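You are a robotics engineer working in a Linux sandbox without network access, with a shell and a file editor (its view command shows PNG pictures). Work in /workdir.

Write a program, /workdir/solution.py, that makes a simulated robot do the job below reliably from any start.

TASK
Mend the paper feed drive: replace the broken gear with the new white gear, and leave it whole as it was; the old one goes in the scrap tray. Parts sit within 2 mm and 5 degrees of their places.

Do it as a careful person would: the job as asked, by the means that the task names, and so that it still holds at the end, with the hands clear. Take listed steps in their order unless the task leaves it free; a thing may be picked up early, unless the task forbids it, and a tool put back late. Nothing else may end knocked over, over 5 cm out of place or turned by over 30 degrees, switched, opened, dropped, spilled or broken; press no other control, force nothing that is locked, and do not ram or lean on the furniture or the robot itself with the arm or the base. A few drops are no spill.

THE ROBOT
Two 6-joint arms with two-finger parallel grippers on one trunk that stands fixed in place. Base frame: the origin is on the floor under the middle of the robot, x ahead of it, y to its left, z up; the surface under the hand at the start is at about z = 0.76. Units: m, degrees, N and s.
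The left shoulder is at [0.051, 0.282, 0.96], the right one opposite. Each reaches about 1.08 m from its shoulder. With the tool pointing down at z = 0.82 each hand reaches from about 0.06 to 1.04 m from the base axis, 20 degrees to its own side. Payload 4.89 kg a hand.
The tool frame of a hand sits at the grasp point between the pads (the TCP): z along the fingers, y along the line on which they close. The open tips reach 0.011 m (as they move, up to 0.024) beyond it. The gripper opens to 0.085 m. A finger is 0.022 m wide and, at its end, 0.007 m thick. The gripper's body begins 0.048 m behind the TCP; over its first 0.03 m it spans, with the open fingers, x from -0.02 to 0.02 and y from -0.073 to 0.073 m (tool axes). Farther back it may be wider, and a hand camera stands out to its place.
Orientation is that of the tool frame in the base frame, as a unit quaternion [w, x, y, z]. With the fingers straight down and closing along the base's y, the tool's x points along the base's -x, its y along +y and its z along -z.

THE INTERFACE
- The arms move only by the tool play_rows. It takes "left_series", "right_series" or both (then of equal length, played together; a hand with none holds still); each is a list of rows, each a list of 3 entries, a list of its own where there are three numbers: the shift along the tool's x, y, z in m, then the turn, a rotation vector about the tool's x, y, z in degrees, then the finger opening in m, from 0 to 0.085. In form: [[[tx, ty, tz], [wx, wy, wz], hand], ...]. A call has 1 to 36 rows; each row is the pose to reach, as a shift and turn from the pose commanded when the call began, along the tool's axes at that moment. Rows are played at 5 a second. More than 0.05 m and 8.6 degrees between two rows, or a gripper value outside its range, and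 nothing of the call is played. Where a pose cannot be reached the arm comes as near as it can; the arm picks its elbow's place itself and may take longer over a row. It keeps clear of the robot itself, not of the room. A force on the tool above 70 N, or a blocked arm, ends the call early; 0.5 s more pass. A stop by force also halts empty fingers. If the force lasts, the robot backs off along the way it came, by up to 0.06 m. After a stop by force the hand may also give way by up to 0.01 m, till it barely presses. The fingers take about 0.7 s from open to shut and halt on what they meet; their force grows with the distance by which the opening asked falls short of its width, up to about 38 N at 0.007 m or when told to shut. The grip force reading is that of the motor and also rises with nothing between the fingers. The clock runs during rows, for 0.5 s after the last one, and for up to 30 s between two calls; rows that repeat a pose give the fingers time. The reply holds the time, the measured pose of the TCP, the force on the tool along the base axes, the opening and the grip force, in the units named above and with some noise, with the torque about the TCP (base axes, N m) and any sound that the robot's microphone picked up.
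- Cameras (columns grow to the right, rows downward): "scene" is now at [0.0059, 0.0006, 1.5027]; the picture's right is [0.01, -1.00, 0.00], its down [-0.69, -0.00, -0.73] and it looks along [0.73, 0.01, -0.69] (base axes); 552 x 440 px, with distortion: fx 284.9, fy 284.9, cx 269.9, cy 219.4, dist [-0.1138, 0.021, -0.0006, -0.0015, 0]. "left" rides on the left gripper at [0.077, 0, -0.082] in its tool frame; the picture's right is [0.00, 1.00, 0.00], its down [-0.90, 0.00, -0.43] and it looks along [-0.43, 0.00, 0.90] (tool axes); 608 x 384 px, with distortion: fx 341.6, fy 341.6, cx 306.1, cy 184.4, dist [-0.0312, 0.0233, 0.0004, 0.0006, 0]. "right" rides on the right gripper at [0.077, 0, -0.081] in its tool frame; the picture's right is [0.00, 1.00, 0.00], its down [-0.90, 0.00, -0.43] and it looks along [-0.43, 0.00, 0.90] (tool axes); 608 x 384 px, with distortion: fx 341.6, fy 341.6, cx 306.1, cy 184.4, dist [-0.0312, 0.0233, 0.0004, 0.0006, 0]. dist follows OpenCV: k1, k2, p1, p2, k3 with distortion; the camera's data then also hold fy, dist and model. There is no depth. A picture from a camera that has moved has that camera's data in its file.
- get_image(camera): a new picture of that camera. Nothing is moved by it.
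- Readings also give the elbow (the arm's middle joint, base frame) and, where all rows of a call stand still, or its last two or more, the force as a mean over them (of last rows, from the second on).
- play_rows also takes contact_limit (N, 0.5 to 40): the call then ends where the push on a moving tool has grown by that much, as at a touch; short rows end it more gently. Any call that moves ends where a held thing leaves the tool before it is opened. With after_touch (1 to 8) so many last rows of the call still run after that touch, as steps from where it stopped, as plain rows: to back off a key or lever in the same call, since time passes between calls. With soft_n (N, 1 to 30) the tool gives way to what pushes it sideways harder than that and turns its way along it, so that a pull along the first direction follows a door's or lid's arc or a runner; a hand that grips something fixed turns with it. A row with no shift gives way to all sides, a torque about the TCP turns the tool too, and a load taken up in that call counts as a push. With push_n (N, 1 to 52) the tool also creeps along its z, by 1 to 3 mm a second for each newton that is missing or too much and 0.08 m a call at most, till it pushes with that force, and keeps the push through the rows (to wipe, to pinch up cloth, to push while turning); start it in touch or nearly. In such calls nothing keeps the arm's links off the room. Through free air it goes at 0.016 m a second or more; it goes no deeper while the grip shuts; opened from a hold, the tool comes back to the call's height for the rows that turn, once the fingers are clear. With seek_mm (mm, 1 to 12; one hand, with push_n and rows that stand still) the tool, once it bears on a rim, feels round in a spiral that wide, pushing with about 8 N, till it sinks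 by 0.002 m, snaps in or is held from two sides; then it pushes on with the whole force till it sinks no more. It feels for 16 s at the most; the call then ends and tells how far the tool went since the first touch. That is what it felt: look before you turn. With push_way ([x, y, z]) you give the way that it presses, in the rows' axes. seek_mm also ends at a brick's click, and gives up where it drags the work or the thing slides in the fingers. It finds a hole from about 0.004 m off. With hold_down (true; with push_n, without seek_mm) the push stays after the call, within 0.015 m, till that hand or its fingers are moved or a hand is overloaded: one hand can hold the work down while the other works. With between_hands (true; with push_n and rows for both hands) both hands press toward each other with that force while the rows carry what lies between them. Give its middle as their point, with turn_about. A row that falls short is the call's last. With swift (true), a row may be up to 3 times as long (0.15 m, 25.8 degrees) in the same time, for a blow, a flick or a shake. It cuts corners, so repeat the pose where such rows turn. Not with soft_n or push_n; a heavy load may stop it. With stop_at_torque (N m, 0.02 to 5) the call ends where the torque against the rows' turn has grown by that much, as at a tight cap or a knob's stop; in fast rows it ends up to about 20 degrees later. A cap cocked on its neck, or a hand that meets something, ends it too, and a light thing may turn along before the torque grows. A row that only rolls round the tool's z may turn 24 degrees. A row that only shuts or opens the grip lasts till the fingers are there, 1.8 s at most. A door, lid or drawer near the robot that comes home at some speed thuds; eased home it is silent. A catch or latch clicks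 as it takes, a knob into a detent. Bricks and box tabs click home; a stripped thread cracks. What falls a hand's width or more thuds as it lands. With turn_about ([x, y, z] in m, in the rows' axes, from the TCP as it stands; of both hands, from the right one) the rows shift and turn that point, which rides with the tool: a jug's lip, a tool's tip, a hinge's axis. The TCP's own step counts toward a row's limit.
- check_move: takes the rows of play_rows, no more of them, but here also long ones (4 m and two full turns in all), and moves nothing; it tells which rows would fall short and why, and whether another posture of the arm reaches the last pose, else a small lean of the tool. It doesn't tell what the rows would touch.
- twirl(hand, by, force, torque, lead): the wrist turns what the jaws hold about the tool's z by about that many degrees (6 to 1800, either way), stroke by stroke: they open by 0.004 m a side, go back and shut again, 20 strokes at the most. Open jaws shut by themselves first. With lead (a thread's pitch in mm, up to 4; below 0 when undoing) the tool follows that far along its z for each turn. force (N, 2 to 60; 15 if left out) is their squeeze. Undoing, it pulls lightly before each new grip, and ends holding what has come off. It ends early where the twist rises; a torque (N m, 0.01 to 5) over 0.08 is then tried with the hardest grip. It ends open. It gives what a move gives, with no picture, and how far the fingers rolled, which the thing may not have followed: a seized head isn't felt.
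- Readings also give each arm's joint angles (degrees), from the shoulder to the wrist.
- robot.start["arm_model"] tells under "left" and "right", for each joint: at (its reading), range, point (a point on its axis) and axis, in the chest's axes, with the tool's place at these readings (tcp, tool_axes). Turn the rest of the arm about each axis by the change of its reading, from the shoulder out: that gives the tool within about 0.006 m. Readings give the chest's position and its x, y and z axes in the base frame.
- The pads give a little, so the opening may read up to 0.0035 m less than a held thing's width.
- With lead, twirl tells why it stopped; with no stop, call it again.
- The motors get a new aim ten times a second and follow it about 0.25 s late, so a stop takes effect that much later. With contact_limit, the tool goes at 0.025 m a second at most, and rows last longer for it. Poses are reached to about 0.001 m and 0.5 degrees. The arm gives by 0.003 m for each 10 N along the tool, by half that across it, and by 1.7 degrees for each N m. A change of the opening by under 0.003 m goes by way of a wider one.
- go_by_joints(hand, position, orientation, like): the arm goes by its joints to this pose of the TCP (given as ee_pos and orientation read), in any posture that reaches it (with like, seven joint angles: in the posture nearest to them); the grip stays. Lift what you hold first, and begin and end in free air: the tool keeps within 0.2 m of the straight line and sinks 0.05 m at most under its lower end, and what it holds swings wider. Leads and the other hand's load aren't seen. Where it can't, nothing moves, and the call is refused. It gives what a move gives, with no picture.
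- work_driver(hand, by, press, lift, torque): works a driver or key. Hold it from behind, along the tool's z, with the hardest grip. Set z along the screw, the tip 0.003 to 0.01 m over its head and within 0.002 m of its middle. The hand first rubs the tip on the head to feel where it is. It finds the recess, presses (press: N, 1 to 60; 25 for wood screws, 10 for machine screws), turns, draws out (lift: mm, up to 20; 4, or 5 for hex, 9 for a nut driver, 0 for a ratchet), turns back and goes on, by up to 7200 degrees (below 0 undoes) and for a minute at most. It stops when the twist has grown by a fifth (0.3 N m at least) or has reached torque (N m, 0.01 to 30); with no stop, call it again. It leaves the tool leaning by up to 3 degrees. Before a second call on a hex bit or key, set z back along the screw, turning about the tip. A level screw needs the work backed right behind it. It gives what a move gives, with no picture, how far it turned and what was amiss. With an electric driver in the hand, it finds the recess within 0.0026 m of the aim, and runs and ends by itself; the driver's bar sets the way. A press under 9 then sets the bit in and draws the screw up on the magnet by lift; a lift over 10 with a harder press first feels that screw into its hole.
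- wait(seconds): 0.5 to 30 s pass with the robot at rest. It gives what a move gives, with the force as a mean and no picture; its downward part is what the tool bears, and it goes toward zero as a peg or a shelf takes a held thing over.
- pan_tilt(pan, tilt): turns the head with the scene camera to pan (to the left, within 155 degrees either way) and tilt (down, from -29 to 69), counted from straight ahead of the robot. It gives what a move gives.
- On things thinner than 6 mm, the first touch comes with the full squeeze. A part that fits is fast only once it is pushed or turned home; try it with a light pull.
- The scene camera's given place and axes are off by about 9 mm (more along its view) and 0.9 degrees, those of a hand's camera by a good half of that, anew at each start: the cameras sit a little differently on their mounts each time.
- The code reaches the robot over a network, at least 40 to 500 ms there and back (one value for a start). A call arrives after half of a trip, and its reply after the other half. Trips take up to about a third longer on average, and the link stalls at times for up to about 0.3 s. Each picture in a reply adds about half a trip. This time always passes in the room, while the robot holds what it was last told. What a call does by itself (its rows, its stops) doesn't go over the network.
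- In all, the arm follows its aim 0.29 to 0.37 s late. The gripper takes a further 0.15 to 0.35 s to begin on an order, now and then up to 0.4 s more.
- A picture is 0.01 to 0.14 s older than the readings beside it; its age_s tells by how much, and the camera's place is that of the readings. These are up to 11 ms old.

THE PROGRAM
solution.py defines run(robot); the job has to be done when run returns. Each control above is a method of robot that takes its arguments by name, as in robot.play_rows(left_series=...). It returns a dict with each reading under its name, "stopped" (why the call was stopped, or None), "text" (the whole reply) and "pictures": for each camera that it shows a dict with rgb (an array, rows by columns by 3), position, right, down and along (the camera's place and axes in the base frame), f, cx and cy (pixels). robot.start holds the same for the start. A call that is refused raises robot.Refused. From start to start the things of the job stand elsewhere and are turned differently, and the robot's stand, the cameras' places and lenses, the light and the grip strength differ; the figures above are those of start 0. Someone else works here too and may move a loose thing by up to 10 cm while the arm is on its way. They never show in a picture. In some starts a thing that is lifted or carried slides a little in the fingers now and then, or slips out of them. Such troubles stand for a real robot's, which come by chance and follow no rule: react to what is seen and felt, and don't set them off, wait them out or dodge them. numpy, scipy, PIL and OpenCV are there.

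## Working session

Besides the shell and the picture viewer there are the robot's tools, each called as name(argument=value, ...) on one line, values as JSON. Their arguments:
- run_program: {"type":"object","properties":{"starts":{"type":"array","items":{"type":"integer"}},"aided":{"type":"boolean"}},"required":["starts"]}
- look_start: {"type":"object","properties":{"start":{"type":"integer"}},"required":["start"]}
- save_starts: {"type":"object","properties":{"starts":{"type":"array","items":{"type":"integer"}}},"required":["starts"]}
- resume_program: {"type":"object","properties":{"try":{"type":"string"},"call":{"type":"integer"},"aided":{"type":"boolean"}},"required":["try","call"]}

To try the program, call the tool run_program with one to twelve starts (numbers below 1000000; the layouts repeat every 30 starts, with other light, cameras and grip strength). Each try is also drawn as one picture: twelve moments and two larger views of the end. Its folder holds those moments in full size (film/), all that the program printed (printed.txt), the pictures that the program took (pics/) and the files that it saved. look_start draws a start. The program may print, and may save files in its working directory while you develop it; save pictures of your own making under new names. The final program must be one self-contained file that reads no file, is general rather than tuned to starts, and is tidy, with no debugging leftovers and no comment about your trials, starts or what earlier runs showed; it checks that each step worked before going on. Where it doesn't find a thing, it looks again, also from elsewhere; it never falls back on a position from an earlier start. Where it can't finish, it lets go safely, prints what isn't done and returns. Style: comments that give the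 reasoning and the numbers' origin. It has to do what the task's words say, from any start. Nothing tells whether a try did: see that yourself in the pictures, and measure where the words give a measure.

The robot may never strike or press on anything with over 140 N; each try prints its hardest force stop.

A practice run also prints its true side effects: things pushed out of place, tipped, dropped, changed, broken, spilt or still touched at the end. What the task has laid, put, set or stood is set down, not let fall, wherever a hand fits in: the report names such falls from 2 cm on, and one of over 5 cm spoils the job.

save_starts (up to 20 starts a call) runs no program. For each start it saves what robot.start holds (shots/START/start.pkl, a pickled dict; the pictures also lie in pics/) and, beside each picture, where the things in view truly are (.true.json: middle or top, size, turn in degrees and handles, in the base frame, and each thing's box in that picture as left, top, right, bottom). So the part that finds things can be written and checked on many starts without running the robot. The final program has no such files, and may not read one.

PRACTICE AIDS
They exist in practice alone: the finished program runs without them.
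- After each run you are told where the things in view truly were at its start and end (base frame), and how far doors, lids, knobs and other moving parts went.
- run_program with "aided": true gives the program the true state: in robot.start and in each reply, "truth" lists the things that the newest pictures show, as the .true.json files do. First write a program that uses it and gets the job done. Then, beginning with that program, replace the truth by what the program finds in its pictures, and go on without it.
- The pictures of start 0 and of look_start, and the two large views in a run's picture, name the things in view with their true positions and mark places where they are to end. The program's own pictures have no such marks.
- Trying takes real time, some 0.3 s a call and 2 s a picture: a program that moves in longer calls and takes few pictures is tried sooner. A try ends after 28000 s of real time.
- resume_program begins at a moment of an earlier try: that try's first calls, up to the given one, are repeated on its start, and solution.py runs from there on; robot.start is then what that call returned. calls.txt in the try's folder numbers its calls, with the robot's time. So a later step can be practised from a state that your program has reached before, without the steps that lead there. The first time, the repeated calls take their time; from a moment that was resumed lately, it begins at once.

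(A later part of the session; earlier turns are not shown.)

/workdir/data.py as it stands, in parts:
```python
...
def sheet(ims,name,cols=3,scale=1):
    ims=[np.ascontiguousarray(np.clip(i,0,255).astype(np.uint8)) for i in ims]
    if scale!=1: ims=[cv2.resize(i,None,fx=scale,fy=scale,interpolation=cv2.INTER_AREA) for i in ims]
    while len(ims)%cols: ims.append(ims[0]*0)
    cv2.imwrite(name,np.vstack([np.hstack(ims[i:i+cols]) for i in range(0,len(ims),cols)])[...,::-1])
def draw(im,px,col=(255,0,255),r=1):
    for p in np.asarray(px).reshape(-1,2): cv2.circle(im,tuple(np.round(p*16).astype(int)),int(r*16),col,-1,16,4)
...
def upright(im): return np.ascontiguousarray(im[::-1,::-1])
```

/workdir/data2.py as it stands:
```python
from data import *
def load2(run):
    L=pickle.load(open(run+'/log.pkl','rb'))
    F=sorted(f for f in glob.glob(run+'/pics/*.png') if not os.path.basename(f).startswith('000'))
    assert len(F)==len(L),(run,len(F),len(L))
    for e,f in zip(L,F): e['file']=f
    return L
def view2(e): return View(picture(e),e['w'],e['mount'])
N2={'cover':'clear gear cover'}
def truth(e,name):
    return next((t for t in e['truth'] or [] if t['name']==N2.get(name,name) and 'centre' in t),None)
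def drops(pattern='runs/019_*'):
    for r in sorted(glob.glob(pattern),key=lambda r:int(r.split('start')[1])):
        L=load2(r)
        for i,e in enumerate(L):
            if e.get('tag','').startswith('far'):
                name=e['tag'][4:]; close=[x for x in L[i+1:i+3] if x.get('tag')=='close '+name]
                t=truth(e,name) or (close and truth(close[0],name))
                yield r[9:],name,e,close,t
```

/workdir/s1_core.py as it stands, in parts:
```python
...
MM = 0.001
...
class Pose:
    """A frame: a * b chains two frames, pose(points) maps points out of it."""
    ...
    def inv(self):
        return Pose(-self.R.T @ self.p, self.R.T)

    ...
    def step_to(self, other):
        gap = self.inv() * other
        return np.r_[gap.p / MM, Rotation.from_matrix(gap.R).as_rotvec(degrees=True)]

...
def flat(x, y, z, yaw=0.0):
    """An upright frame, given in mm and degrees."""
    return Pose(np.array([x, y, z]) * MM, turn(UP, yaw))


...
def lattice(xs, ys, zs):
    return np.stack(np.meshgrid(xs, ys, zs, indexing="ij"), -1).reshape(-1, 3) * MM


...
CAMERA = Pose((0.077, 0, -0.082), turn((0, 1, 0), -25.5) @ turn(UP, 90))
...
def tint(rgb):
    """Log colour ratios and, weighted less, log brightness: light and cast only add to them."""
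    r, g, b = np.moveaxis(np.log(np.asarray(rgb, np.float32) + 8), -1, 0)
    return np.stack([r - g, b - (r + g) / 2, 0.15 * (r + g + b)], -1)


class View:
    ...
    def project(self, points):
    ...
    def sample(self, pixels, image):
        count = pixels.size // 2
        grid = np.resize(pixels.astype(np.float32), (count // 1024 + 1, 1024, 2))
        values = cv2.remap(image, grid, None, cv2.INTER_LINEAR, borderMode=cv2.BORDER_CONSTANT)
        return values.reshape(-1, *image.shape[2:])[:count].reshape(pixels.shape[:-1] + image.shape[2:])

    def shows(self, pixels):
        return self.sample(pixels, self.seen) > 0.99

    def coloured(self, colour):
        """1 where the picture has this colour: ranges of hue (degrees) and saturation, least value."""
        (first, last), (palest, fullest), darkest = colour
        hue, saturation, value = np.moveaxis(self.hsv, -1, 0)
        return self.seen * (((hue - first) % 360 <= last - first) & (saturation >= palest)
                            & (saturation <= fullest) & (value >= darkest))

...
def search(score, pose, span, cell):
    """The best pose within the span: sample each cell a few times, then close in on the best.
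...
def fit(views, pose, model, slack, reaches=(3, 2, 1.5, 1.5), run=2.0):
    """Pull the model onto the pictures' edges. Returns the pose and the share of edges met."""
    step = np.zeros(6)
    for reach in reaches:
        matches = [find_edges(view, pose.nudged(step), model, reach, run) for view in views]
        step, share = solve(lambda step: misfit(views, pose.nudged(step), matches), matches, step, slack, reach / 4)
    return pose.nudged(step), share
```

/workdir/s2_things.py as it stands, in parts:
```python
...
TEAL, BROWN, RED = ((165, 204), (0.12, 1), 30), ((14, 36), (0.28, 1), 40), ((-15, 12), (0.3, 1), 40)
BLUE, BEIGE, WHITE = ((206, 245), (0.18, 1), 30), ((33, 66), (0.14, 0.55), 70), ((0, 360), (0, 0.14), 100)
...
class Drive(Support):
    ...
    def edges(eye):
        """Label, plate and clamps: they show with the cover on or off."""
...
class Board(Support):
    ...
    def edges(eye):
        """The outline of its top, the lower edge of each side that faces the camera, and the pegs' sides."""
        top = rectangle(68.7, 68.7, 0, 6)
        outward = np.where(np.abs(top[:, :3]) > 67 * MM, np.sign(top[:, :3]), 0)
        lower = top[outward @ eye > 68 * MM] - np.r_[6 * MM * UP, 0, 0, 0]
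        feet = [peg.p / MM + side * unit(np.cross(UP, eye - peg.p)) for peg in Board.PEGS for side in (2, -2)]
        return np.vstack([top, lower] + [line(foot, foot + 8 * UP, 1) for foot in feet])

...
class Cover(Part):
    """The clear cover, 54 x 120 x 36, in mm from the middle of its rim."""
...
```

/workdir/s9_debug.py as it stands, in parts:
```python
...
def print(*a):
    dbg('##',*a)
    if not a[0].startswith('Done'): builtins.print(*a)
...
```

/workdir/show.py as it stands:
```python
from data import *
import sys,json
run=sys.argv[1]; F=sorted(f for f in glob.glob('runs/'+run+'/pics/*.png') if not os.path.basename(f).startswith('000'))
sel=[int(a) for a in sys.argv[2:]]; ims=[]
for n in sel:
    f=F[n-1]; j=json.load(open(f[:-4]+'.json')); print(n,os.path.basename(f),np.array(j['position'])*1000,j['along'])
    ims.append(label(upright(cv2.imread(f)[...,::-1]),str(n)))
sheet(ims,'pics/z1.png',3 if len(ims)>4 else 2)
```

```bash
cd /workdir; echo == 44; grep -v '^    ' runs/022_start44/debug.txt | cut -c1-170 | head -20; echo == 43; awk '/Done: scrap/{f=1} f' runs/022_start43/debug.txt | head -32 | cut -c1-200; echo == 39;  awk '/Done: refit the blue/{f=1} f' runs/022_start39/debug.txt | head -36 | cut -c1-200
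```

```text
== 44
  spot drive 0.40 [748.2 206.7 802.0] yaw -160.7 tilt 0.0 
  spot drive 0.39 [892.1 280.1 802.0] yaw -47.5 tilt 0.0 
  spot drive 0.49 [813.9 152.8 802.0] yaw 35.5 tilt 0.0 
  spot drive 0.37 [949.6 221.3 802.0] yaw -161.5 tilt 0.0 
  spot drive 0.30 [ 831.1 -157.5  802.0] yaw 118.8 tilt 0.0 
  spot drive 0.39 [ 842.4 -436.1  802.0] yaw -111.0 tilt 0.0 
  spot drive 0.00 None 
  spot drive 0.38 [ 700.4 -249.5  802.0] yaw -98.5 tilt 0.0 
  spot drive 0.00 None 
  spot drive 0.34 [ 833.2 -238.5  802.0] yaw 98.8 tilt 0.0 
## Stopping, because the drive is not to be seen. Not done: take the cover off, take the blue gear off, scrap the broken gear, fit the white gear, refit the blue gear, re
== 43
## Done: scrap the broken gear.
PLAN white gear ('left', 'h-85', 'lean0', array([ 0.0,  0.0, 23.9]), 52.0) 0.1s
    73 l travel take t149 14 [711.5 324.7 834.3] h-85 e [-2.6 -0.6  0.4] F [ 0.0  0.2 -0.2] w52.1
    74 l align take t150 2 [713.9 324.5 833.3] h-85 e [-0.2 -0.8 -0.6] F [ 0.4  0.8 -0.8] w52.1
  pic 23 standing white gear [713.7 323.3 766.0] yaw -115.3 tilt 0.0 share 1.00 step [ 2.0  0.6  0.0  0.0  0.0 -0.0] err [-0.3 -0.7  0.0] true tilt 0 yaw -25.0 0.2s
    76 l take bring t153 11 [713.3 322.4 787.6] h-85 e [-0.4 -0.9 -2.3] F [-0.4 -0.5 -0.7] w52.1
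    77 l align take t154 2 [713.9 323.5 789.8] h-85 e [ 0.2  0.2 -0.1] F [-0.5  0.4 -0.1] w52.1
    78 l spread take t156 3 [713.9 323.4 789.8] h-85 e [ 0.2  0.1 -0.1] F [-0.5  0.5  0.4] w38.8
    79 l take bring t158 5 [713.8 323.7 801.0] h-85 e [ 0.1  0.4 -0.9] F [ 0.0 -0.5  0.0] w38.8
    80 l take bring t160 6 [713.9 323.6 833.7] h-85 e [ 0.2  0.3 -0.2] F [ 1.3  0.7 -0.2] w38.8
    81 l travel put t164 17 [839.0 116.2 870.7] h-90 e [-0.8  0.0 -0.1] F [ 0.4 -0.5  0.6] w38.4
  pic 24 held white gear [839.2 116.0 853.6] yaw -120.2 tilt 0.5 share 0.85 step [-0.0  0.2  6.7  0.1  0.4 -0.0] err [ 0.1 -1.0  1.6] true tilt 0 yaw -33.0 0.4s
    83 l lower put t167 9 [839.4 116.3 849.0] h-90 e [-0.3 -0.0 -0.7] F [ 0.7 -0.3  0.9] w38.4
    84 l lower put t170 13 [839.9 116.0 833.5] h-90 e [ 0.2 -0.3  0.8] F [ 2.7 -3.0  1.6] w38.4
    85 l lower put t172 7 [839.9 116.0 824.9] h-90 e [ 0.2 -0.3  7.7] F [ 0.1 -0.7  1.0] w38.4 stopped in row 7 (left hand): the force on the tool changed by as much
  pic 25 held white gear [840.3 115.3 807.0] yaw -120.2 tilt 0.7 share 0.71 step [ 0.3  0.4 -0.7  0.4 -0.2 -0.0] err [ 0.2 -0.7  1.0] true tilt 0 yaw -33.0 0.4s
    87 l lower put t175 9 [839.8 116.1 864.2] h-90 e [-0.1  0.1  0.0] F [-0.4 -1.2  0.5] w38.4
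## Going on from a fresh look: the white gear did not go home.
    88 l travel put t177 5 [839.9 116.2 864.2] h-90 e [ 0.3 -0.3 -0.3] F [-0.1 -0.5 -1.3] w38.4
  pic 26 held white gear [840.3 115.9 847.0] yaw -120.1 tilt 0.1 share 0.83 step [-0.3  0.2  0.3 -0.2  0.2 -0.0] err [ 0.4 -1.1  1.0] true tilt 0 yaw -33.0 0.4s
    90 l lower put t179 7 [839.6 116.5 849.9] h-90 e [0.2 0.1 0.0] F [-0.2 -0.6 -0.2] w38.4
    91 l lower put t183 13 [839.8 116.1 833.1] h-90 e [ 0.4 -0.3  0.2] F [ 4.0 -2.3  1.1] w38.4
    92 l lower put t184 7 [839.8 116.1 824.9] h-90 e [ 0.4 -0.3  7.5] F [-0.2  0.8  1.0] w38.4 stopped in row 7 (left hand): the force on the tool changed by as much
  pic 27 held white gear [840.2 114.9 806.7] yaw -120.2 tilt 0.6 share 0.73 step [ 0.8  0.4 -0.9  0.3 -0.3 -0.0] err [ 0.1 -1.1  0.7] true tilt 0 yaw -33.0 0.4s
    94 l lower put t188 9 [839.8 116.3 863.6] h-90 e [ 0.0  0.2 -0.8] F [-0.2  0.5 -0.1] w38.4
## Going on from a fresh look: the white gear did not go home.
    95 l travel put t189 5 [840.0 116.3 863.7] h-90 e [ 0.5 -0.5 -1.1] F [ 1.1 -0.1  0.2] w38.4
  pic 28 held white gear [840.2 116.1 846.7] yaw -120.2 tilt 0.2 share 0.82 step [-0.5 -0.4  0.7 -0.2  0.2 -0.0] err [ 0.2 -0.9  1.7] true tilt 1 yaw -33.0 0.4s
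    97 l lower put t192 7 [840.7 116.9 849.9] h-90 e [ 1.2  0.4 -0.0] F [-0.8  0.1 -0.1] w38.4
    98 l align lower t193 2 [839.5 116.5 850.1] h-90 e [-0.0 -0.0  0.2] F [ 0.6  1.1 -0.3] w38.4
    99 l lower put t196 13 [839.8 116.0 833.5] h-90 e [ 0.3 -0.5  0.6] F [ 3.7 -2.4  1.5] w38.4
    100 l lower put t198 7 [839.8 115.9 824.9] h-90 e [ 0.3 -0.6  7.5] F [0.0 0.9 0.2] w38.4 stopped in row 7 (left hand): the force on the tool changed by as much
== 39
## Done: refit the blue gear.
PLAN cover ('left', 'h-90', 'lean0', array([ 0.0,  0.0, 25.5]), 67) 0.0s
    95 l travel take t202 9 [ 719.5 -130.8  830.0] h-90 e [ 0.7 -0.6  0.5] F [ 0.0 -0.3 -0.3] w67.9
  pic 27 standing cover [ 719.0 -130.8  760.0] yaw -0.1 tilt 0.0 share 0.74 step [ 0.2 -0.7  0.0  0.0  0.0  0.2] err [ 0.0 -0.8 -0.0] true tilt 0 yaw 0.0 0.3s
    97 l take bring t206 11 [ 719.1 -130.9  784.7] h-90 e [ 0.1 -0.1 -0.8] F [-0.1 -0.1  0.3] w67.9
    98 l spread take t208 3 [ 718.9 -130.4  784.8] h-90 e [-0.1  0.4 -0.7] F [0.0 0.1 0.2] w54.6
    99 l take bring t210 5 [ 719.1 -131.4  797.3] h-90 e [ 0.1 -0.6 -0.2] F [ 0.2 -0.7 -0.3] w54.6
    100 l take bring t212 6 [ 718.8 -130.8  829.2] h-90 e [-0.2  0.0 -0.3] F [-0.8 -0.1 -0.8] w54.6
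    101 l travel put t215 14 [839.8  20.5 871.0] h-90 e [0.4 0.5 0.2] F [-0.2 -0.2 -0.3] w54.6
  pic 28 held cover [838.6  20.2 841.6] yaw -0.1 tilt 0.8 share 0.63 step [-1.3  0.1 -4.6  0.9 -0.5  0.1] err [-1.6 -2.0 -4.4] true tilt 0 yaw 0.0 0.3s
    103 l lower put t219 10 [840.7  19.7 843.3] h-90 e [-0.3 -0.6 -0.0] F [-0.7  0.2 -1.1] w54.6
    104 l lower put t222 13 [840.1  18.9 827.2] h-90 e [-0.9 -1.4  0.9] F [-7.6 -0.1  3.6] w54.6 heard: snap
  pic 29 held cover [839.2  18.4 798.6] yaw 0.2 tilt 0.8 share 0.62 step [ 0.3 -0.1  0.8  0.0 -0.1  0.3] err [-1.0 -1.7 -3.4] true tilt 0 yaw 0.0 0.4s
    106 l lower put t226 11 [840.9  20.0 875.4] h-90 e [-0.1 -0.3  0.1] F [ 0.6 -0.6 -0.7] w54.6 heard: pop
## Going on from a fresh look: the cover did not go home.
    107 l travel put t228 5 [840.9  20.1 873.8] h-90 e [ 0.1 -0.2 -1.1] F [-1.1 -0.4 -0.1] w54.6
  pic 30 held cover [839.1  19.2 842.4] yaw 0.2 tilt 0.5 share 0.63 step [-0.6 -0.2 -2.5  0.4  0.3  0.2] err [-1.9 -1.9 -6.6] true tilt 1 yaw 0.0 0.4s
    109 l lower put t231 11 [842.2  21.1 845.3] h-91 e [ 1.0  0.3 -0.1] F [-0.2  0.0 -0.5] w54.6
    110 l align lower t233 2 [841.2  21.1 845.5] h-91 e [-0.0  0.3  0.1] F [-0.2 -0.1 -0.7] w54.6
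    111 l lower put t236 13 [840.3  19.5 829.2] h-90 e [-0.9 -1.3  0.8] F [-3.4 -2.1  0.2] w54.6
    112 l lower put t237 2 [840.2  19.7 828.1] h-90 e [-1.0 -1.1  2.2] F [-4.5 -1.8  3.1] w54.6
  pic 31 held cover [837.8  18.0 791.2] yaw -0.1 tilt 1.3 share 0.57 step [-0.6 -0.6 -5.5  0.6  1.2 -0.2] err [ -1.8  -2.2 -11.8] true tilt 1 yaw 0.0 0.4s
    114 l lower put t241 12 [841.0  20.4 877.2] h-91 e [-0.2 -0.4 -0.2] F [ 0.5  0.7 -0.5] w54.6
## Going on from a fresh look: the cover did not go home.
    115 l travel put t243 5 [840.5  21.7 883.3] h-90 e [-0.5 -0.0  0.4] F [ 0.5 -0.7  0.3] w54.6
  pic 32 held cover [839.2  19.1 846.1] yaw 0.2 tilt 2.8 share 0.58 step [ 0.3 -0.3 -0.2 -2.5 -0.2  0.2] err [ -1.9  -2.0 -11.9] true tilt 2 yaw 0.0 0.4s
    117 l lower put t247 11 [840.2  20.2 850.9] h-91 e [-0.7 -0.2 -0.3] F [-0.3  0.2 -0.6] w54.6
    118 l lower put t250 13 [840.6  19.7 834.8] h-91 e [-0.3 -0.7  0.6] F [-1.7 -1.7  0.6] w54.6
    119 l lower put t251 2 [840.0  19.3 833.0] h-90 e [-0.9 -1.1  1.3] F [-0.1 -4.4  2.9] w54.6
  pic 33 held cover [837.3  18.0 792.5] yaw -0.6 tilt 1.2 share 0.58 step [-1.4  0.0 -3.2  2.0  0.6 -0.5] err [ -2.6  -2.4 -15.5] true tilt 1 yaw 0.0 0.4s
    121 l lower put t255 12 [840.6  21.0 882.9] h-91 e [-0.3  0.6 -0.3] F [ 0.2  0.1 -0.5] w54.6
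## Going on from a fresh look: the cover did not go home.
    122 l travel put t257 5 [841.5  21.3 886.5] h-90 e [-0.3 -0.5  0.0] F [-0.3  0.4 -1.0] w54.6
  pic 34 held cover [838.8  18.6 845.7] yaw 0.3 tilt 2.2 share 0.56 step [-0.4 -0.3 -0.3 -1.8  0.4  0.4] err [ -3.2  -2.7 -15.3] true tilt 2 yaw 0.0 0.3s
    124 l lower put t261 11 [842.3  20.9 854.6] h-90 e [ 0.4 -0.4 -0.1] F [-0.1 -0.5 -0.1] w54.6
    125 l lower put t264 13 [841.3  20.8 837.9] h-90 e [-0.6 -0.5  0.2] F [-0.2  0.5 -1.1] w54.6
```

```bash
cd /workdir && cat > t_39.py <<'E'
from data2 import *
L=load2('runs/022_start39'); ims=[]
for n in (28,30):
    e=L[n-1]; v=view2(e); c=Cover(); t=truth(e,'cover'); T=flat(*np.array(t['centre'])/MM-(0,0,18),t['yaw']+90)
    P=Pose(*e['after']['cover'][:2])
    print(fit([v],T,c.edges,(0.8,1,1,1,.8,.8))[1],fit([v],P,c.edges,(0.8,1,1,1,.8,.8))[1], T.step_to(fit([v],T,c.edges,(0.8,3,3,3,.8,.8))[0]))
    for p,col in ((T,(255,255,0)),(P,(255,0,255))):
        im=cv2.resize(v.rgb.astype(np.uint8),None,fx=2,fy=2,interpolation=cv2.INTER_CUBIC)
        px=v.project(p(c.edges(p.inv()(v.camera.p))[:,:3])); draw(im,px[v.shows(px)]*2+.5,col,r=0.8)
        ims.append(upright(im)[:,300:900])
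    break
ims.append(upright(cv2.resize(v.rgb.astype(np.uint8),None,fx=2,fy=2,interpolation=cv2.INTER_CUBIC))[:,300:900])
sheet(ims,'pics/z1.png',3)
E
python3 t_39.py; python3 show.py 022_start44 1 2 3 5 6 7 && cp pics/z1.png pics/z2.png;  python3 t_39.py
```

```text
0.3333333333333333 0.6406926406926406 [ 0.31 -0.06  0.6  -0.56 -0.65  0.11]
1 004_left.png [ 585.2  299.9 1210.5] [0.4305, 0.0006, -0.9026]
2 006_left.png [ 604.5   29.1 1210.8] [0.4304, 0.001, -0.9027]
3 009_left.png [ 627.7  205.7 1055.3] [0.4307, 0.0011, -0.9025]
5 014_left.png [ 665.6   29.5 1084.1] [0.4308, 0.0011, -0.9025]
6 016_left.png [ 543.8 -300.7 1011.2] [0.7125, -0.0015, -0.7018]
7 019_left.png [ 465.8  149.  1084.6] [0.4325, 0.0059, -0.9016]
0.3333333333333333 0.6406926406926406 [ 0.31 -0.06  0.6  -0.56 -0.65  0.11]
```

View /workdir/pics/z1.png

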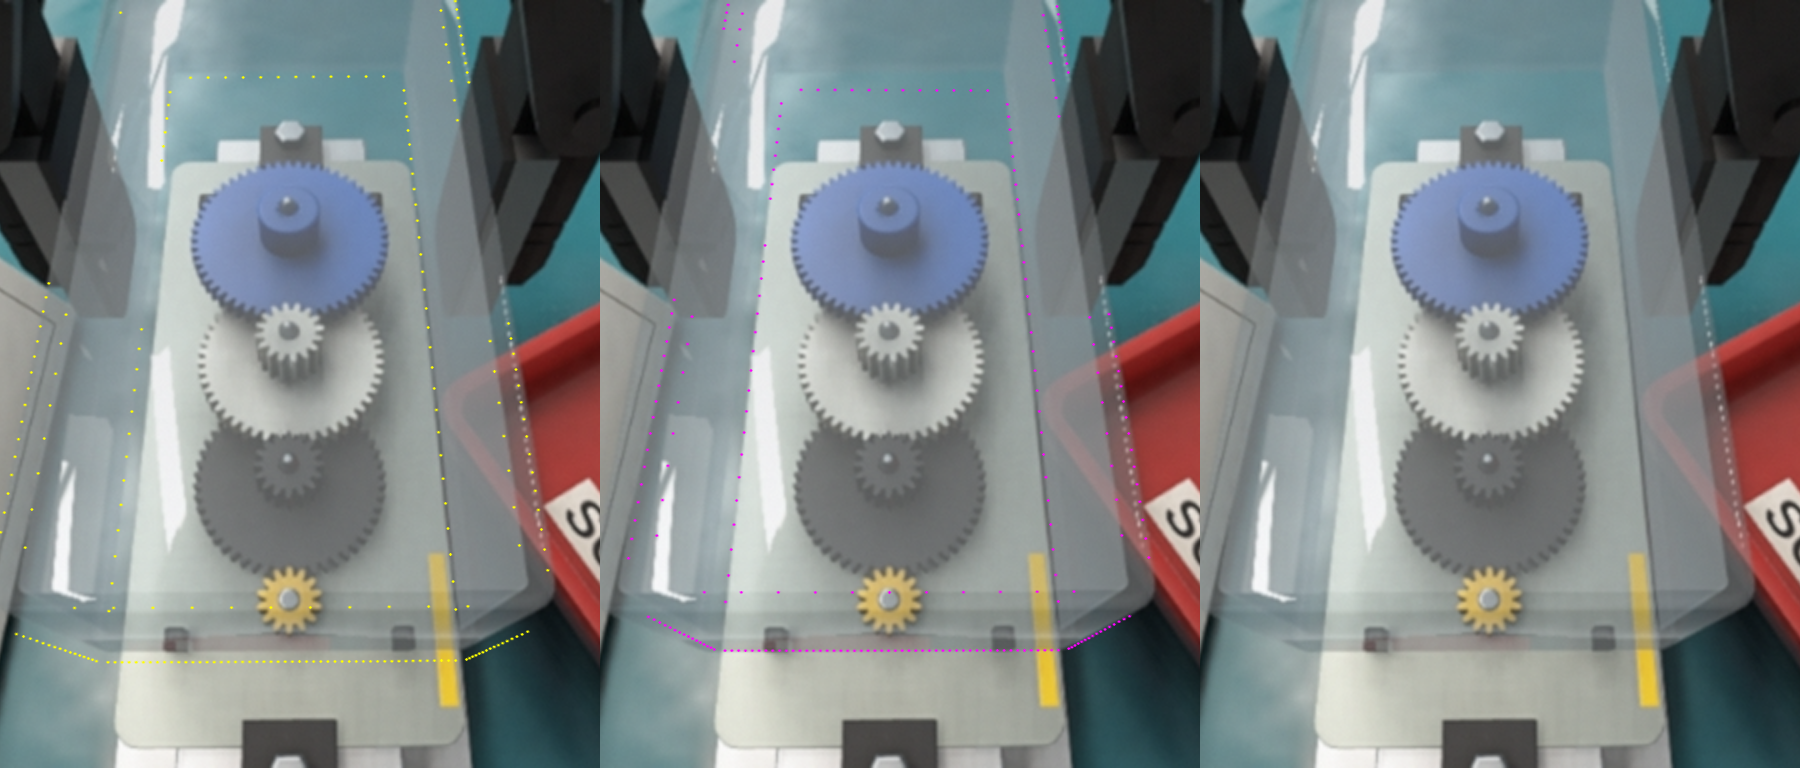

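View /workdir/pics/z2.png

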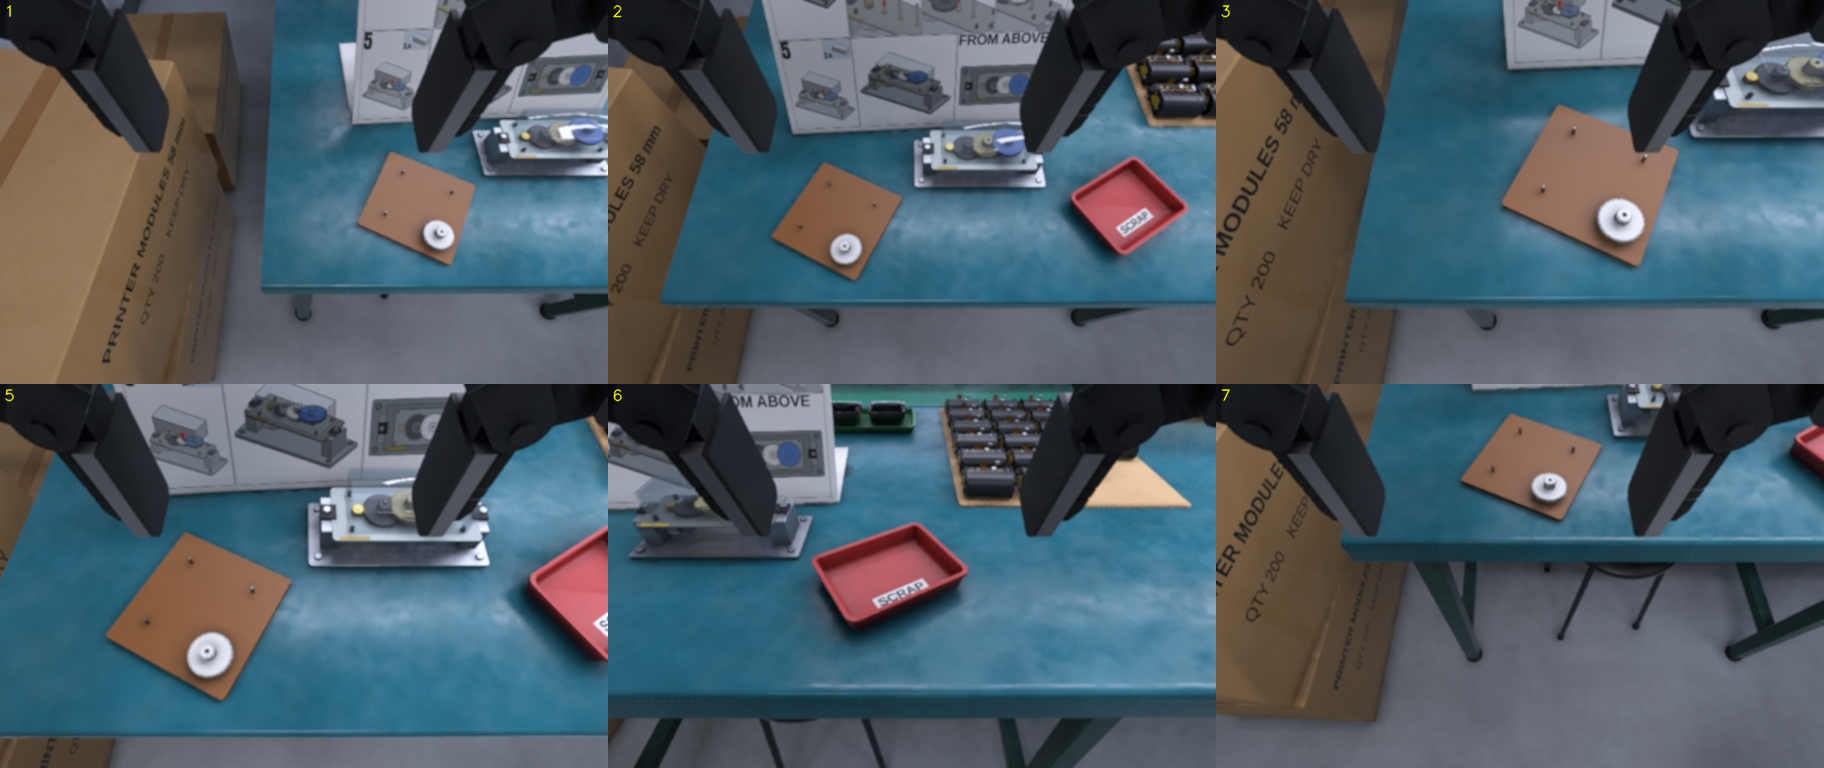

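```bash
cd /workdir && cat > t_cast.py <<'E'
from data2 import *
rows=[]
for r in sorted(glob.glob('runs/022_*'))+sorted(glob.glob('runs/019_*')):
    L=load2(r)
    for side in ('left','right'):
        e=next((e for e in L if e['side']==side),None)
        if not e: continue
        v=view2(e); m=v.coloured(TEAL)>0
        tab=np.median(v.tints[m][:,:3],0)
        f=v.sample(v.project((v.camera*CAMERA.inv())(lattice(11,(44,46,48,-44,-46,-48),(0,-5,-10,-15,-20,-25)))),v.smooth)
        grey=(v.hsv[...,1]<0.3)&(v.hsv[...,2]>70)&(v.seen>0)&~m
        print(r[9:],side[0],'table',tab,np.median(v.rgb[m],0),'finger',np.median(f,0),tint(np.median(f,0))[:2],'grey',np.median(v.tints[grey][:,:2],0))
L=load2('runs/022_start44'); ims=[]
for n in (0,1):
    v=view2(L[n]); im=v.rgb.copy(); im[v.coloured(BLUE)>0]=(255,0,255); ims.append(upright(im))
sheet(ims,'pics/z1.png',2)
E
python3 t_cast.py | cut -c1-140 | awk 'NR%2==1 || /start44/'
```

```text
start35 l table [-0.57  0.34  2.07] [ 56. 111. 117.] finger [63.   62.82 61.6 ] [ 0.   -0.02] grey [ 0.   -0.04]
start36 l table [-0.61  0.43  2.06] [ 52. 107. 124.] finger [47.21 52.   55.15] [-0.08  0.09] grey [-0.07  0.06]
start37 l table [-0.55  0.35  2.08] [ 58. 114. 124.] finger [29.92 29.73 29.52] [ 0.   -0.01] grey [ 0.01 -0.03]
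start38 l table [-0.64  0.42  2.14] [ 62. 132. 147.] finger [70.26 73.29 74.82] [-0.04  0.04] grey [-0.03  0.01]
start39 l table [-0.56  0.34  2.17] [ 75. 141. 150.] finger [57.48 58.04 56.51] [-0.01 -0.02] grey [-0.   -0.03]
start40 l table [-0.6   0.37  2.13] [ 63. 129. 138.] finger [47.99 47.83 46.58] [ 0.   -0.02] grey [ 0.02 -0.05]
start41 l table [-0.64  0.39  2.05] [ 51. 110. 118.] finger [31.02 33.81 33.42] [-0.07  0.03] grey [-0.05 -0.01]
start42 l table [-0.57  0.4   2.09] [ 60. 113. 127.] finger [51.16 58.53 61.85] [-0.12  0.11] grey [-0.07  0.05]
start43 l table [-0.56  0.35  2.04] [ 54. 104. 113.] finger [44.07 80.11 65.43] [-0.53  0.08] grey [ 0.   -0.02]
start44 l table [-0.54  0.45  2.06] [ 55. 104. 126.] finger [33.84 36.59 41.77] [-0.06  0.14] grey [-0.04  0.11]
start44 r table [-0.5   0.38  2.18] [ 78. 136. 157.] finger [31.34 33.35 35.23] [-0.05  0.07] grey [-0.02  0.06]
start45 l table [-0.61  0.38  2.16] [ 69. 140. 151.] finger [39.17 41.51 41.73] [-0.05  0.03] grey [-0.03 -0.01]
start46 l table [-0.65  0.46  2.09] [ 54. 116. 133.] finger [40.26 37.54 37.45] [ 0.06 -0.03] grey [-0.04  0.05]
start1 l table [-0.63  0.39  2.07] [ 53. 112. 123.] finger [77.66 78.03 77.68] [-0. -0.] grey [-0.01 -0.02]
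start10 l table [-0.66  0.46  1.97] [ 40.  89. 102.] finger [32.18 36.01 31.48] [-0.09 -0.06] grey [-0.07  0.05]
start2 l table [-0.55  0.35  2.03] [ 52. 100. 109.] finger [28.91 28.52 28.49] [ 0.01 -0.01] grey [-0.01 -0.01]
start3 l table [-0.66  0.49  2.07] [ 52. 112. 135.] finger [54.05 58.12 62.99] [-0.06  0.1 ] grey [-0.06  0.08]
start4 l table [-0.61  0.39  2.06] [ 53. 108. 120.] finger [44.14 46.44 46.39] [-0.04  0.02] grey [-0.05  0.02]
start5 l table [-0.58  0.38  2.09] [ 60. 118. 129.] finger [73.22 74.91 75.53] [-0.02  0.02] grey [-0.02 -0.01]
start6 l table [-0.63  0.45  2.13] [ 60. 126. 147.] finger [35.5  35.06 37.91] [0.01 0.06] grey [-0.01  0.03]
start7 l table [-0.59  0.39  2.04] [ 51. 104. 115.] finger [60.64 66.33 66.79] [-0.08  0.05] grey [-0.08  0.04]
start8 l table [-0.62  0.4   2.05] [ 52. 107. 118.] finger [33.08 36.43 36.7 ] [-0.08  0.05] grey [-0.01 -0.02]
start9 l table [-0.56  0.35  2.09] [ 60. 114. 124.] finger [76.69 77.22 63.49] [-0.01 -0.17] grey [-0.01 -0.01]
```

View /workdir/pics/z1.png

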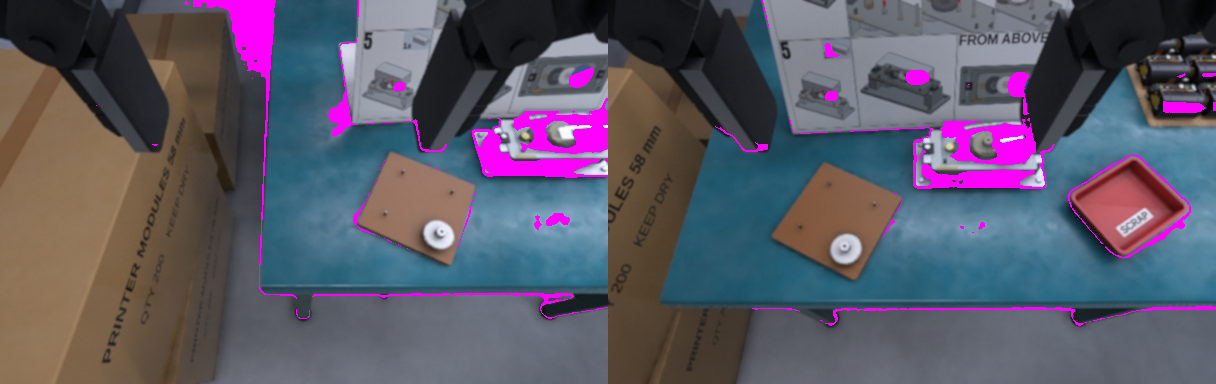

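```bash
cd /workdir && python3 - <<'E'
import glob,re,numpy as np
for f in sorted(glob.glob('runs/02[12]_*/debug.txt'))+sorted(glob.glob('runs/018*/debug.txt')):
    prev=''
    for l in open(f):
        if l.startswith('PLAN'): first=True
        if ' held ' in l and first:
            first=False
            st=np.array(re.search(r'step \[(.*?)\]',l).group(1).split(),float); er=np.array(re.search(r'err \[(.*?)\]',l).group(1).split(),float)
            if abs(st).max()>2.5 or abs(er).max()>2.2: print(f[9:17],l.strip()[:170])
        if 'seek' in l or 'felt' in l or 'spiral' in l or 'sank' in l: print(f[9:17],l.strip()[:200])
E
grep -h "slipped\|moved" runs/01[1345]*/printed.txt runs/02*/printed.txt | sort | uniq -c; grep -c "" runs/022_start41/debug.txt; grep -v '^    ' runs/022_start41/debug.txt | grep PLAN
```

```text
start37/ pic 21 held white gear [840.2 116.5 842.8] yaw -15.7 tilt 3.3 share 0.88 step [ 0.9  0.2 -4.0  1.0 -3.0  0.0] err [ 0.5 -1.5  0.7] true tilt 4 yaw -12.0 0.4s
start37/ pic 27 held cover [838.7 120.0 839.6] yaw -0.7 tilt 1.3 share 0.86 step [-0.1 -0.0 -6.4  0.0  1.3 -0.4] err [ 0.1 -1.1  0.6] true tilt 1 yaw 0.0 0.4s
start38/ pic 22 held white gear [739.3 115.5 849.9] yaw 149.7 tilt 0.7 share 0.91 step [ 0.3  0.2  3.2 -0.0 -0.7  0.0] err [0.4 1.4 0.9] true tilt 0 yaw -32.0 0.4s
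start38/ 82 l lower put t192 3 [739.9 117.0 825.5] h-90 e [ -0.1   1.8 -24.8] F [-0.2 -1.3  1.1] w38.6 the left tool went since the first touch: [-0.0003, 0.0017, -0.0251] stopped in row 3 (left hand): it sank
start39/ pic 28 held cover [838.6  20.2 841.6] yaw -0.1 tilt 0.8 share 0.63 step [-1.3  0.1 -4.6  0.9 -0.5  0.1] err [-1.6 -2.0 -4.4] true tilt 0 yaw 0.0 0.3s
start40/ pic 19 held broken gear [ 645.2 -195.7  808.9] yaw -0.5 tilt 3.1 share 0.50 step [ 0.6 -1.7  1.8  1.3  2.7  0.0] err [ 0.7 -2.0  1.9] true tilt 1 yaw -1.0 0.4s
start41/ 95 r lower put t239 3 [789.8  32.5 829.9] h89 e [ -1.1  -2.5 -30.2] F [-1.0  0.7  1.6] w43.9 the right tool went since the first touch: [-0.0018, -0.0022, -0.0302] stopped in row 3 (right hand): it sa
start42/ pic 12 held cover [ 823.5 -274.4  794.7] yaw -0.0 tilt 1.1 share 0.86 step [-0.1 -0.5 -8.8  0.9  0.0  0.1] err [-0.5  0.2  0.7] true tilt 1 yaw 0.0 0.4s
start42/ pic 25 held blue gear [ 839.9 -113.5  849.6] yaw -0.4 tilt 0.5 share 0.91 step [ 0.2 -1.2  2.9 -0.5 -0.4  0.0] err [-0.2 -0.4  1.1] true tilt 1 yaw 8.0 0.4s
start43/ 56 l lower put t115 3 [782.4 290.6 788.1] h-85 e [-0.4 -2.6 -9.7] F [0.1 0.2 0.8] w43.0 the left tool went since the first touch: [-0.0002, -0.0027, -0.0095] stopped in row 3 (left hand): it sank and 
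start43/ pic 24 held white gear [839.2 116.0 853.6] yaw -120.2 tilt 0.5 share 0.85 step [-0.0  0.2  6.7  0.1  0.4 -0.0] err [ 0.1 -1.0  1.6] true tilt 0 yaw -33.0 0.4s
start46/ 76 r lower put t161 3 [790.1  14.6 828.8] h90 e [ -0.8  -0.8 -25.9] F [-1.1  0.0  1.3] w38.7 the right tool went since the first touch: [-0.0003, -0.0003, -0.0239] stopped in row 3 (right hand): it sa
start0/d pic 15 held broken gear [ 721.5 -243.2  810.4] yaw -1.7 tilt 4.3 share 0.33 step [-0.6  2.9  3.5 -3.3 -2.9 -0.0] err [-1.1  1.4  2.4] true tilt 0 yaw -14.0 0.1s
start0/d pic 24 held cover [789.3  18.9 841.5] yaw 0.1 tilt 0.3 share 0.78 step [-0.3  0.4 -4.8  0.1  0.2 -0.0] err [-0.7 -0.2 -0.5] true tilt 0 yaw 0.0 0.4s
      1 Going on from a fresh look: the broken gear has moved.
126
PLAN cover ('right', 'h90', 'lean0', array([ 0.0,  0.0, 25.5]), 67) 0.0s
PLAN blue gear ('right', 'h90', 'lean15', array([-0.0, -2.9, 26.6]), 56.800000000000004) 1.4s
PLAN broken gear ('right', 'h90', 'lean0', array([ 0.0,  0.0, 23.9]), 52.0) 0.1s
PLAN white gear ('right', 'h86', 'lean5', array([-0.4, -1.4, 26.2]), 52.0) 0.1s
PLAN blue gear ('right', 'h71', 'lean20', array([-0.0, -3.9, 26.3]), 56.800000000000004) 0.4s
PLAN cover ('right', 'h90', 'lean0', array([ 0.0,  0.0, 25.5]), 67) 0.0s
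```

```bash
cd /workdir && ls runs/014_start11 runs/016_start11; grep -l -i "left the tool\|slip" runs/*/printed.txt runs/*/debug.txt runs/*/*.txt 2>/dev/null | sort -u; for f in $(grep -l "left the tool" runs/01[0-7]*/*.txt); do echo $f; grep -B3 -A2 -m1 "left the tool" $f | cut -c1-230; done
```

```text
runs/014_start11:
calls.txt
debug.txt
film
film.png
log.pkl
pics
printed.txt
solution.py

runs/016_start11:
calls.txt
film
film.png
pics
printed.txt
solution.py
runs/013_start5/printed.txt
runs/013_start8/printed.txt
runs/014_start14/debug.txt
runs/019_start9/debug.txt
runs/019_start9/printed.txt
runs/013_start5/printed.txt
   l lift t 159.1 p [0.7038 0.1658 0.8005] err [-0.2 -0.2 -0.6] F [ 0.3 -0.1 -0.3] T [-0.02 -0.02 -0.04] w 0.044 []
   l lift t 161.0 p [0.7043 0.166  0.8336] err [0.3 0.  0.5] F [0.6 0.3 0. ] T [ 0.   -0.01 -0.01] w 0.044 []
       blue lifted blue [0.704, 0.165, 0.824] yaw -90.0 tilt 0 [0.811, 0.838]  in hand [-1.  -0.3 22.6]
   l carry t 163.1 p [0.7363 0.0773 0.8696] err [0. 0. 0.] F [-1.   0.4  0.6] T [-0.12 -0.08  0.01] w 0.0 ['stopped in row 8 (left hand): the held thing left the tool; the commanded pose is now the ']
       blue carried blue [0.712, 0.141, 0.778] yaw -49.0 tilt 54 [0.745, 0.811]  in hand [ 63.3 -23.8 124.9]
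ABORT dropped
runs/013_start8/printed.txt
   l lift t 143.9 p [0.7101 0.3352 0.8009] err [ 1.1 -0.8 -0.2] F [ 0.4 -0.3 -0.3] T [ 0.02  0.06 -0.01] w 0.0439 []
   l lift t 145.8 p [0.7084 0.3356 0.8332] err [-0.6 -0.4  0.1] F [-1.  -1.3 -0.6] T [-0.02 -0.01  0.02] w 0.0439 []
       blue lifted blue [0.708, 0.336, 0.823] yaw -91.0 tilt 0 [0.81, 0.837]  in hand [ 0.3 -0.4 23.2]
   l carry t 149.2 p [0.7399 0.1002 0.8684] err [0. 0. 0.] F [ 0.2 -0.8  0.5] T [0.08 0.   0.01] w 0.0 ['stopped in row 13 (left hand): the held thing left the tool; the commanded pose is now the']
       blue carried blue [0.728, 0.182, 0.815] yaw -101.0 tilt 0 [0.802, 0.829]  in hand [ 81.5 -11.6  66.8]
ABORT dropped
runs/014_start14/debug.txt
   r lift t 24.1 p [ 0.8907 -0.0799  0.8352] err [ 0.7  0.1 -0.1] F [-0.1 -1.6 -0.6] T [ 0.03 -0.01 -0.01] w 0.0543 ['heard: pop']
   r lift t 26.1 p [ 0.8894 -0.0797  0.8677] err [-0.6  0.3  0.4] F [-0.6  0.2 -0.7] T [ 0.02  0.04 -0.01] w 0.0543 []
       cover lifted cover [0.889, -0.079, 0.861] yaw -90.0 tilt 0 [0.843, 0.879]  in hand [-0.7  0.3 24.7]
   r carry t 29.5 p [ 0.7635 -0.0789  0.8208] err [0. 0. 0.] F [ 0.3 -0.2  0.7] T [-0.02  0.02  0.  ] w 0.0001 ['stopped in row 10 (right hand): the held thing left the tool; the commanded pose is now th']
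       cover carried cover [0.763, -0.079, 0.778] yaw -90.0 tilt 0 [0.76, 0.795]  in hand [ 0.1  0.7 60.8]
ABORT dropped
```

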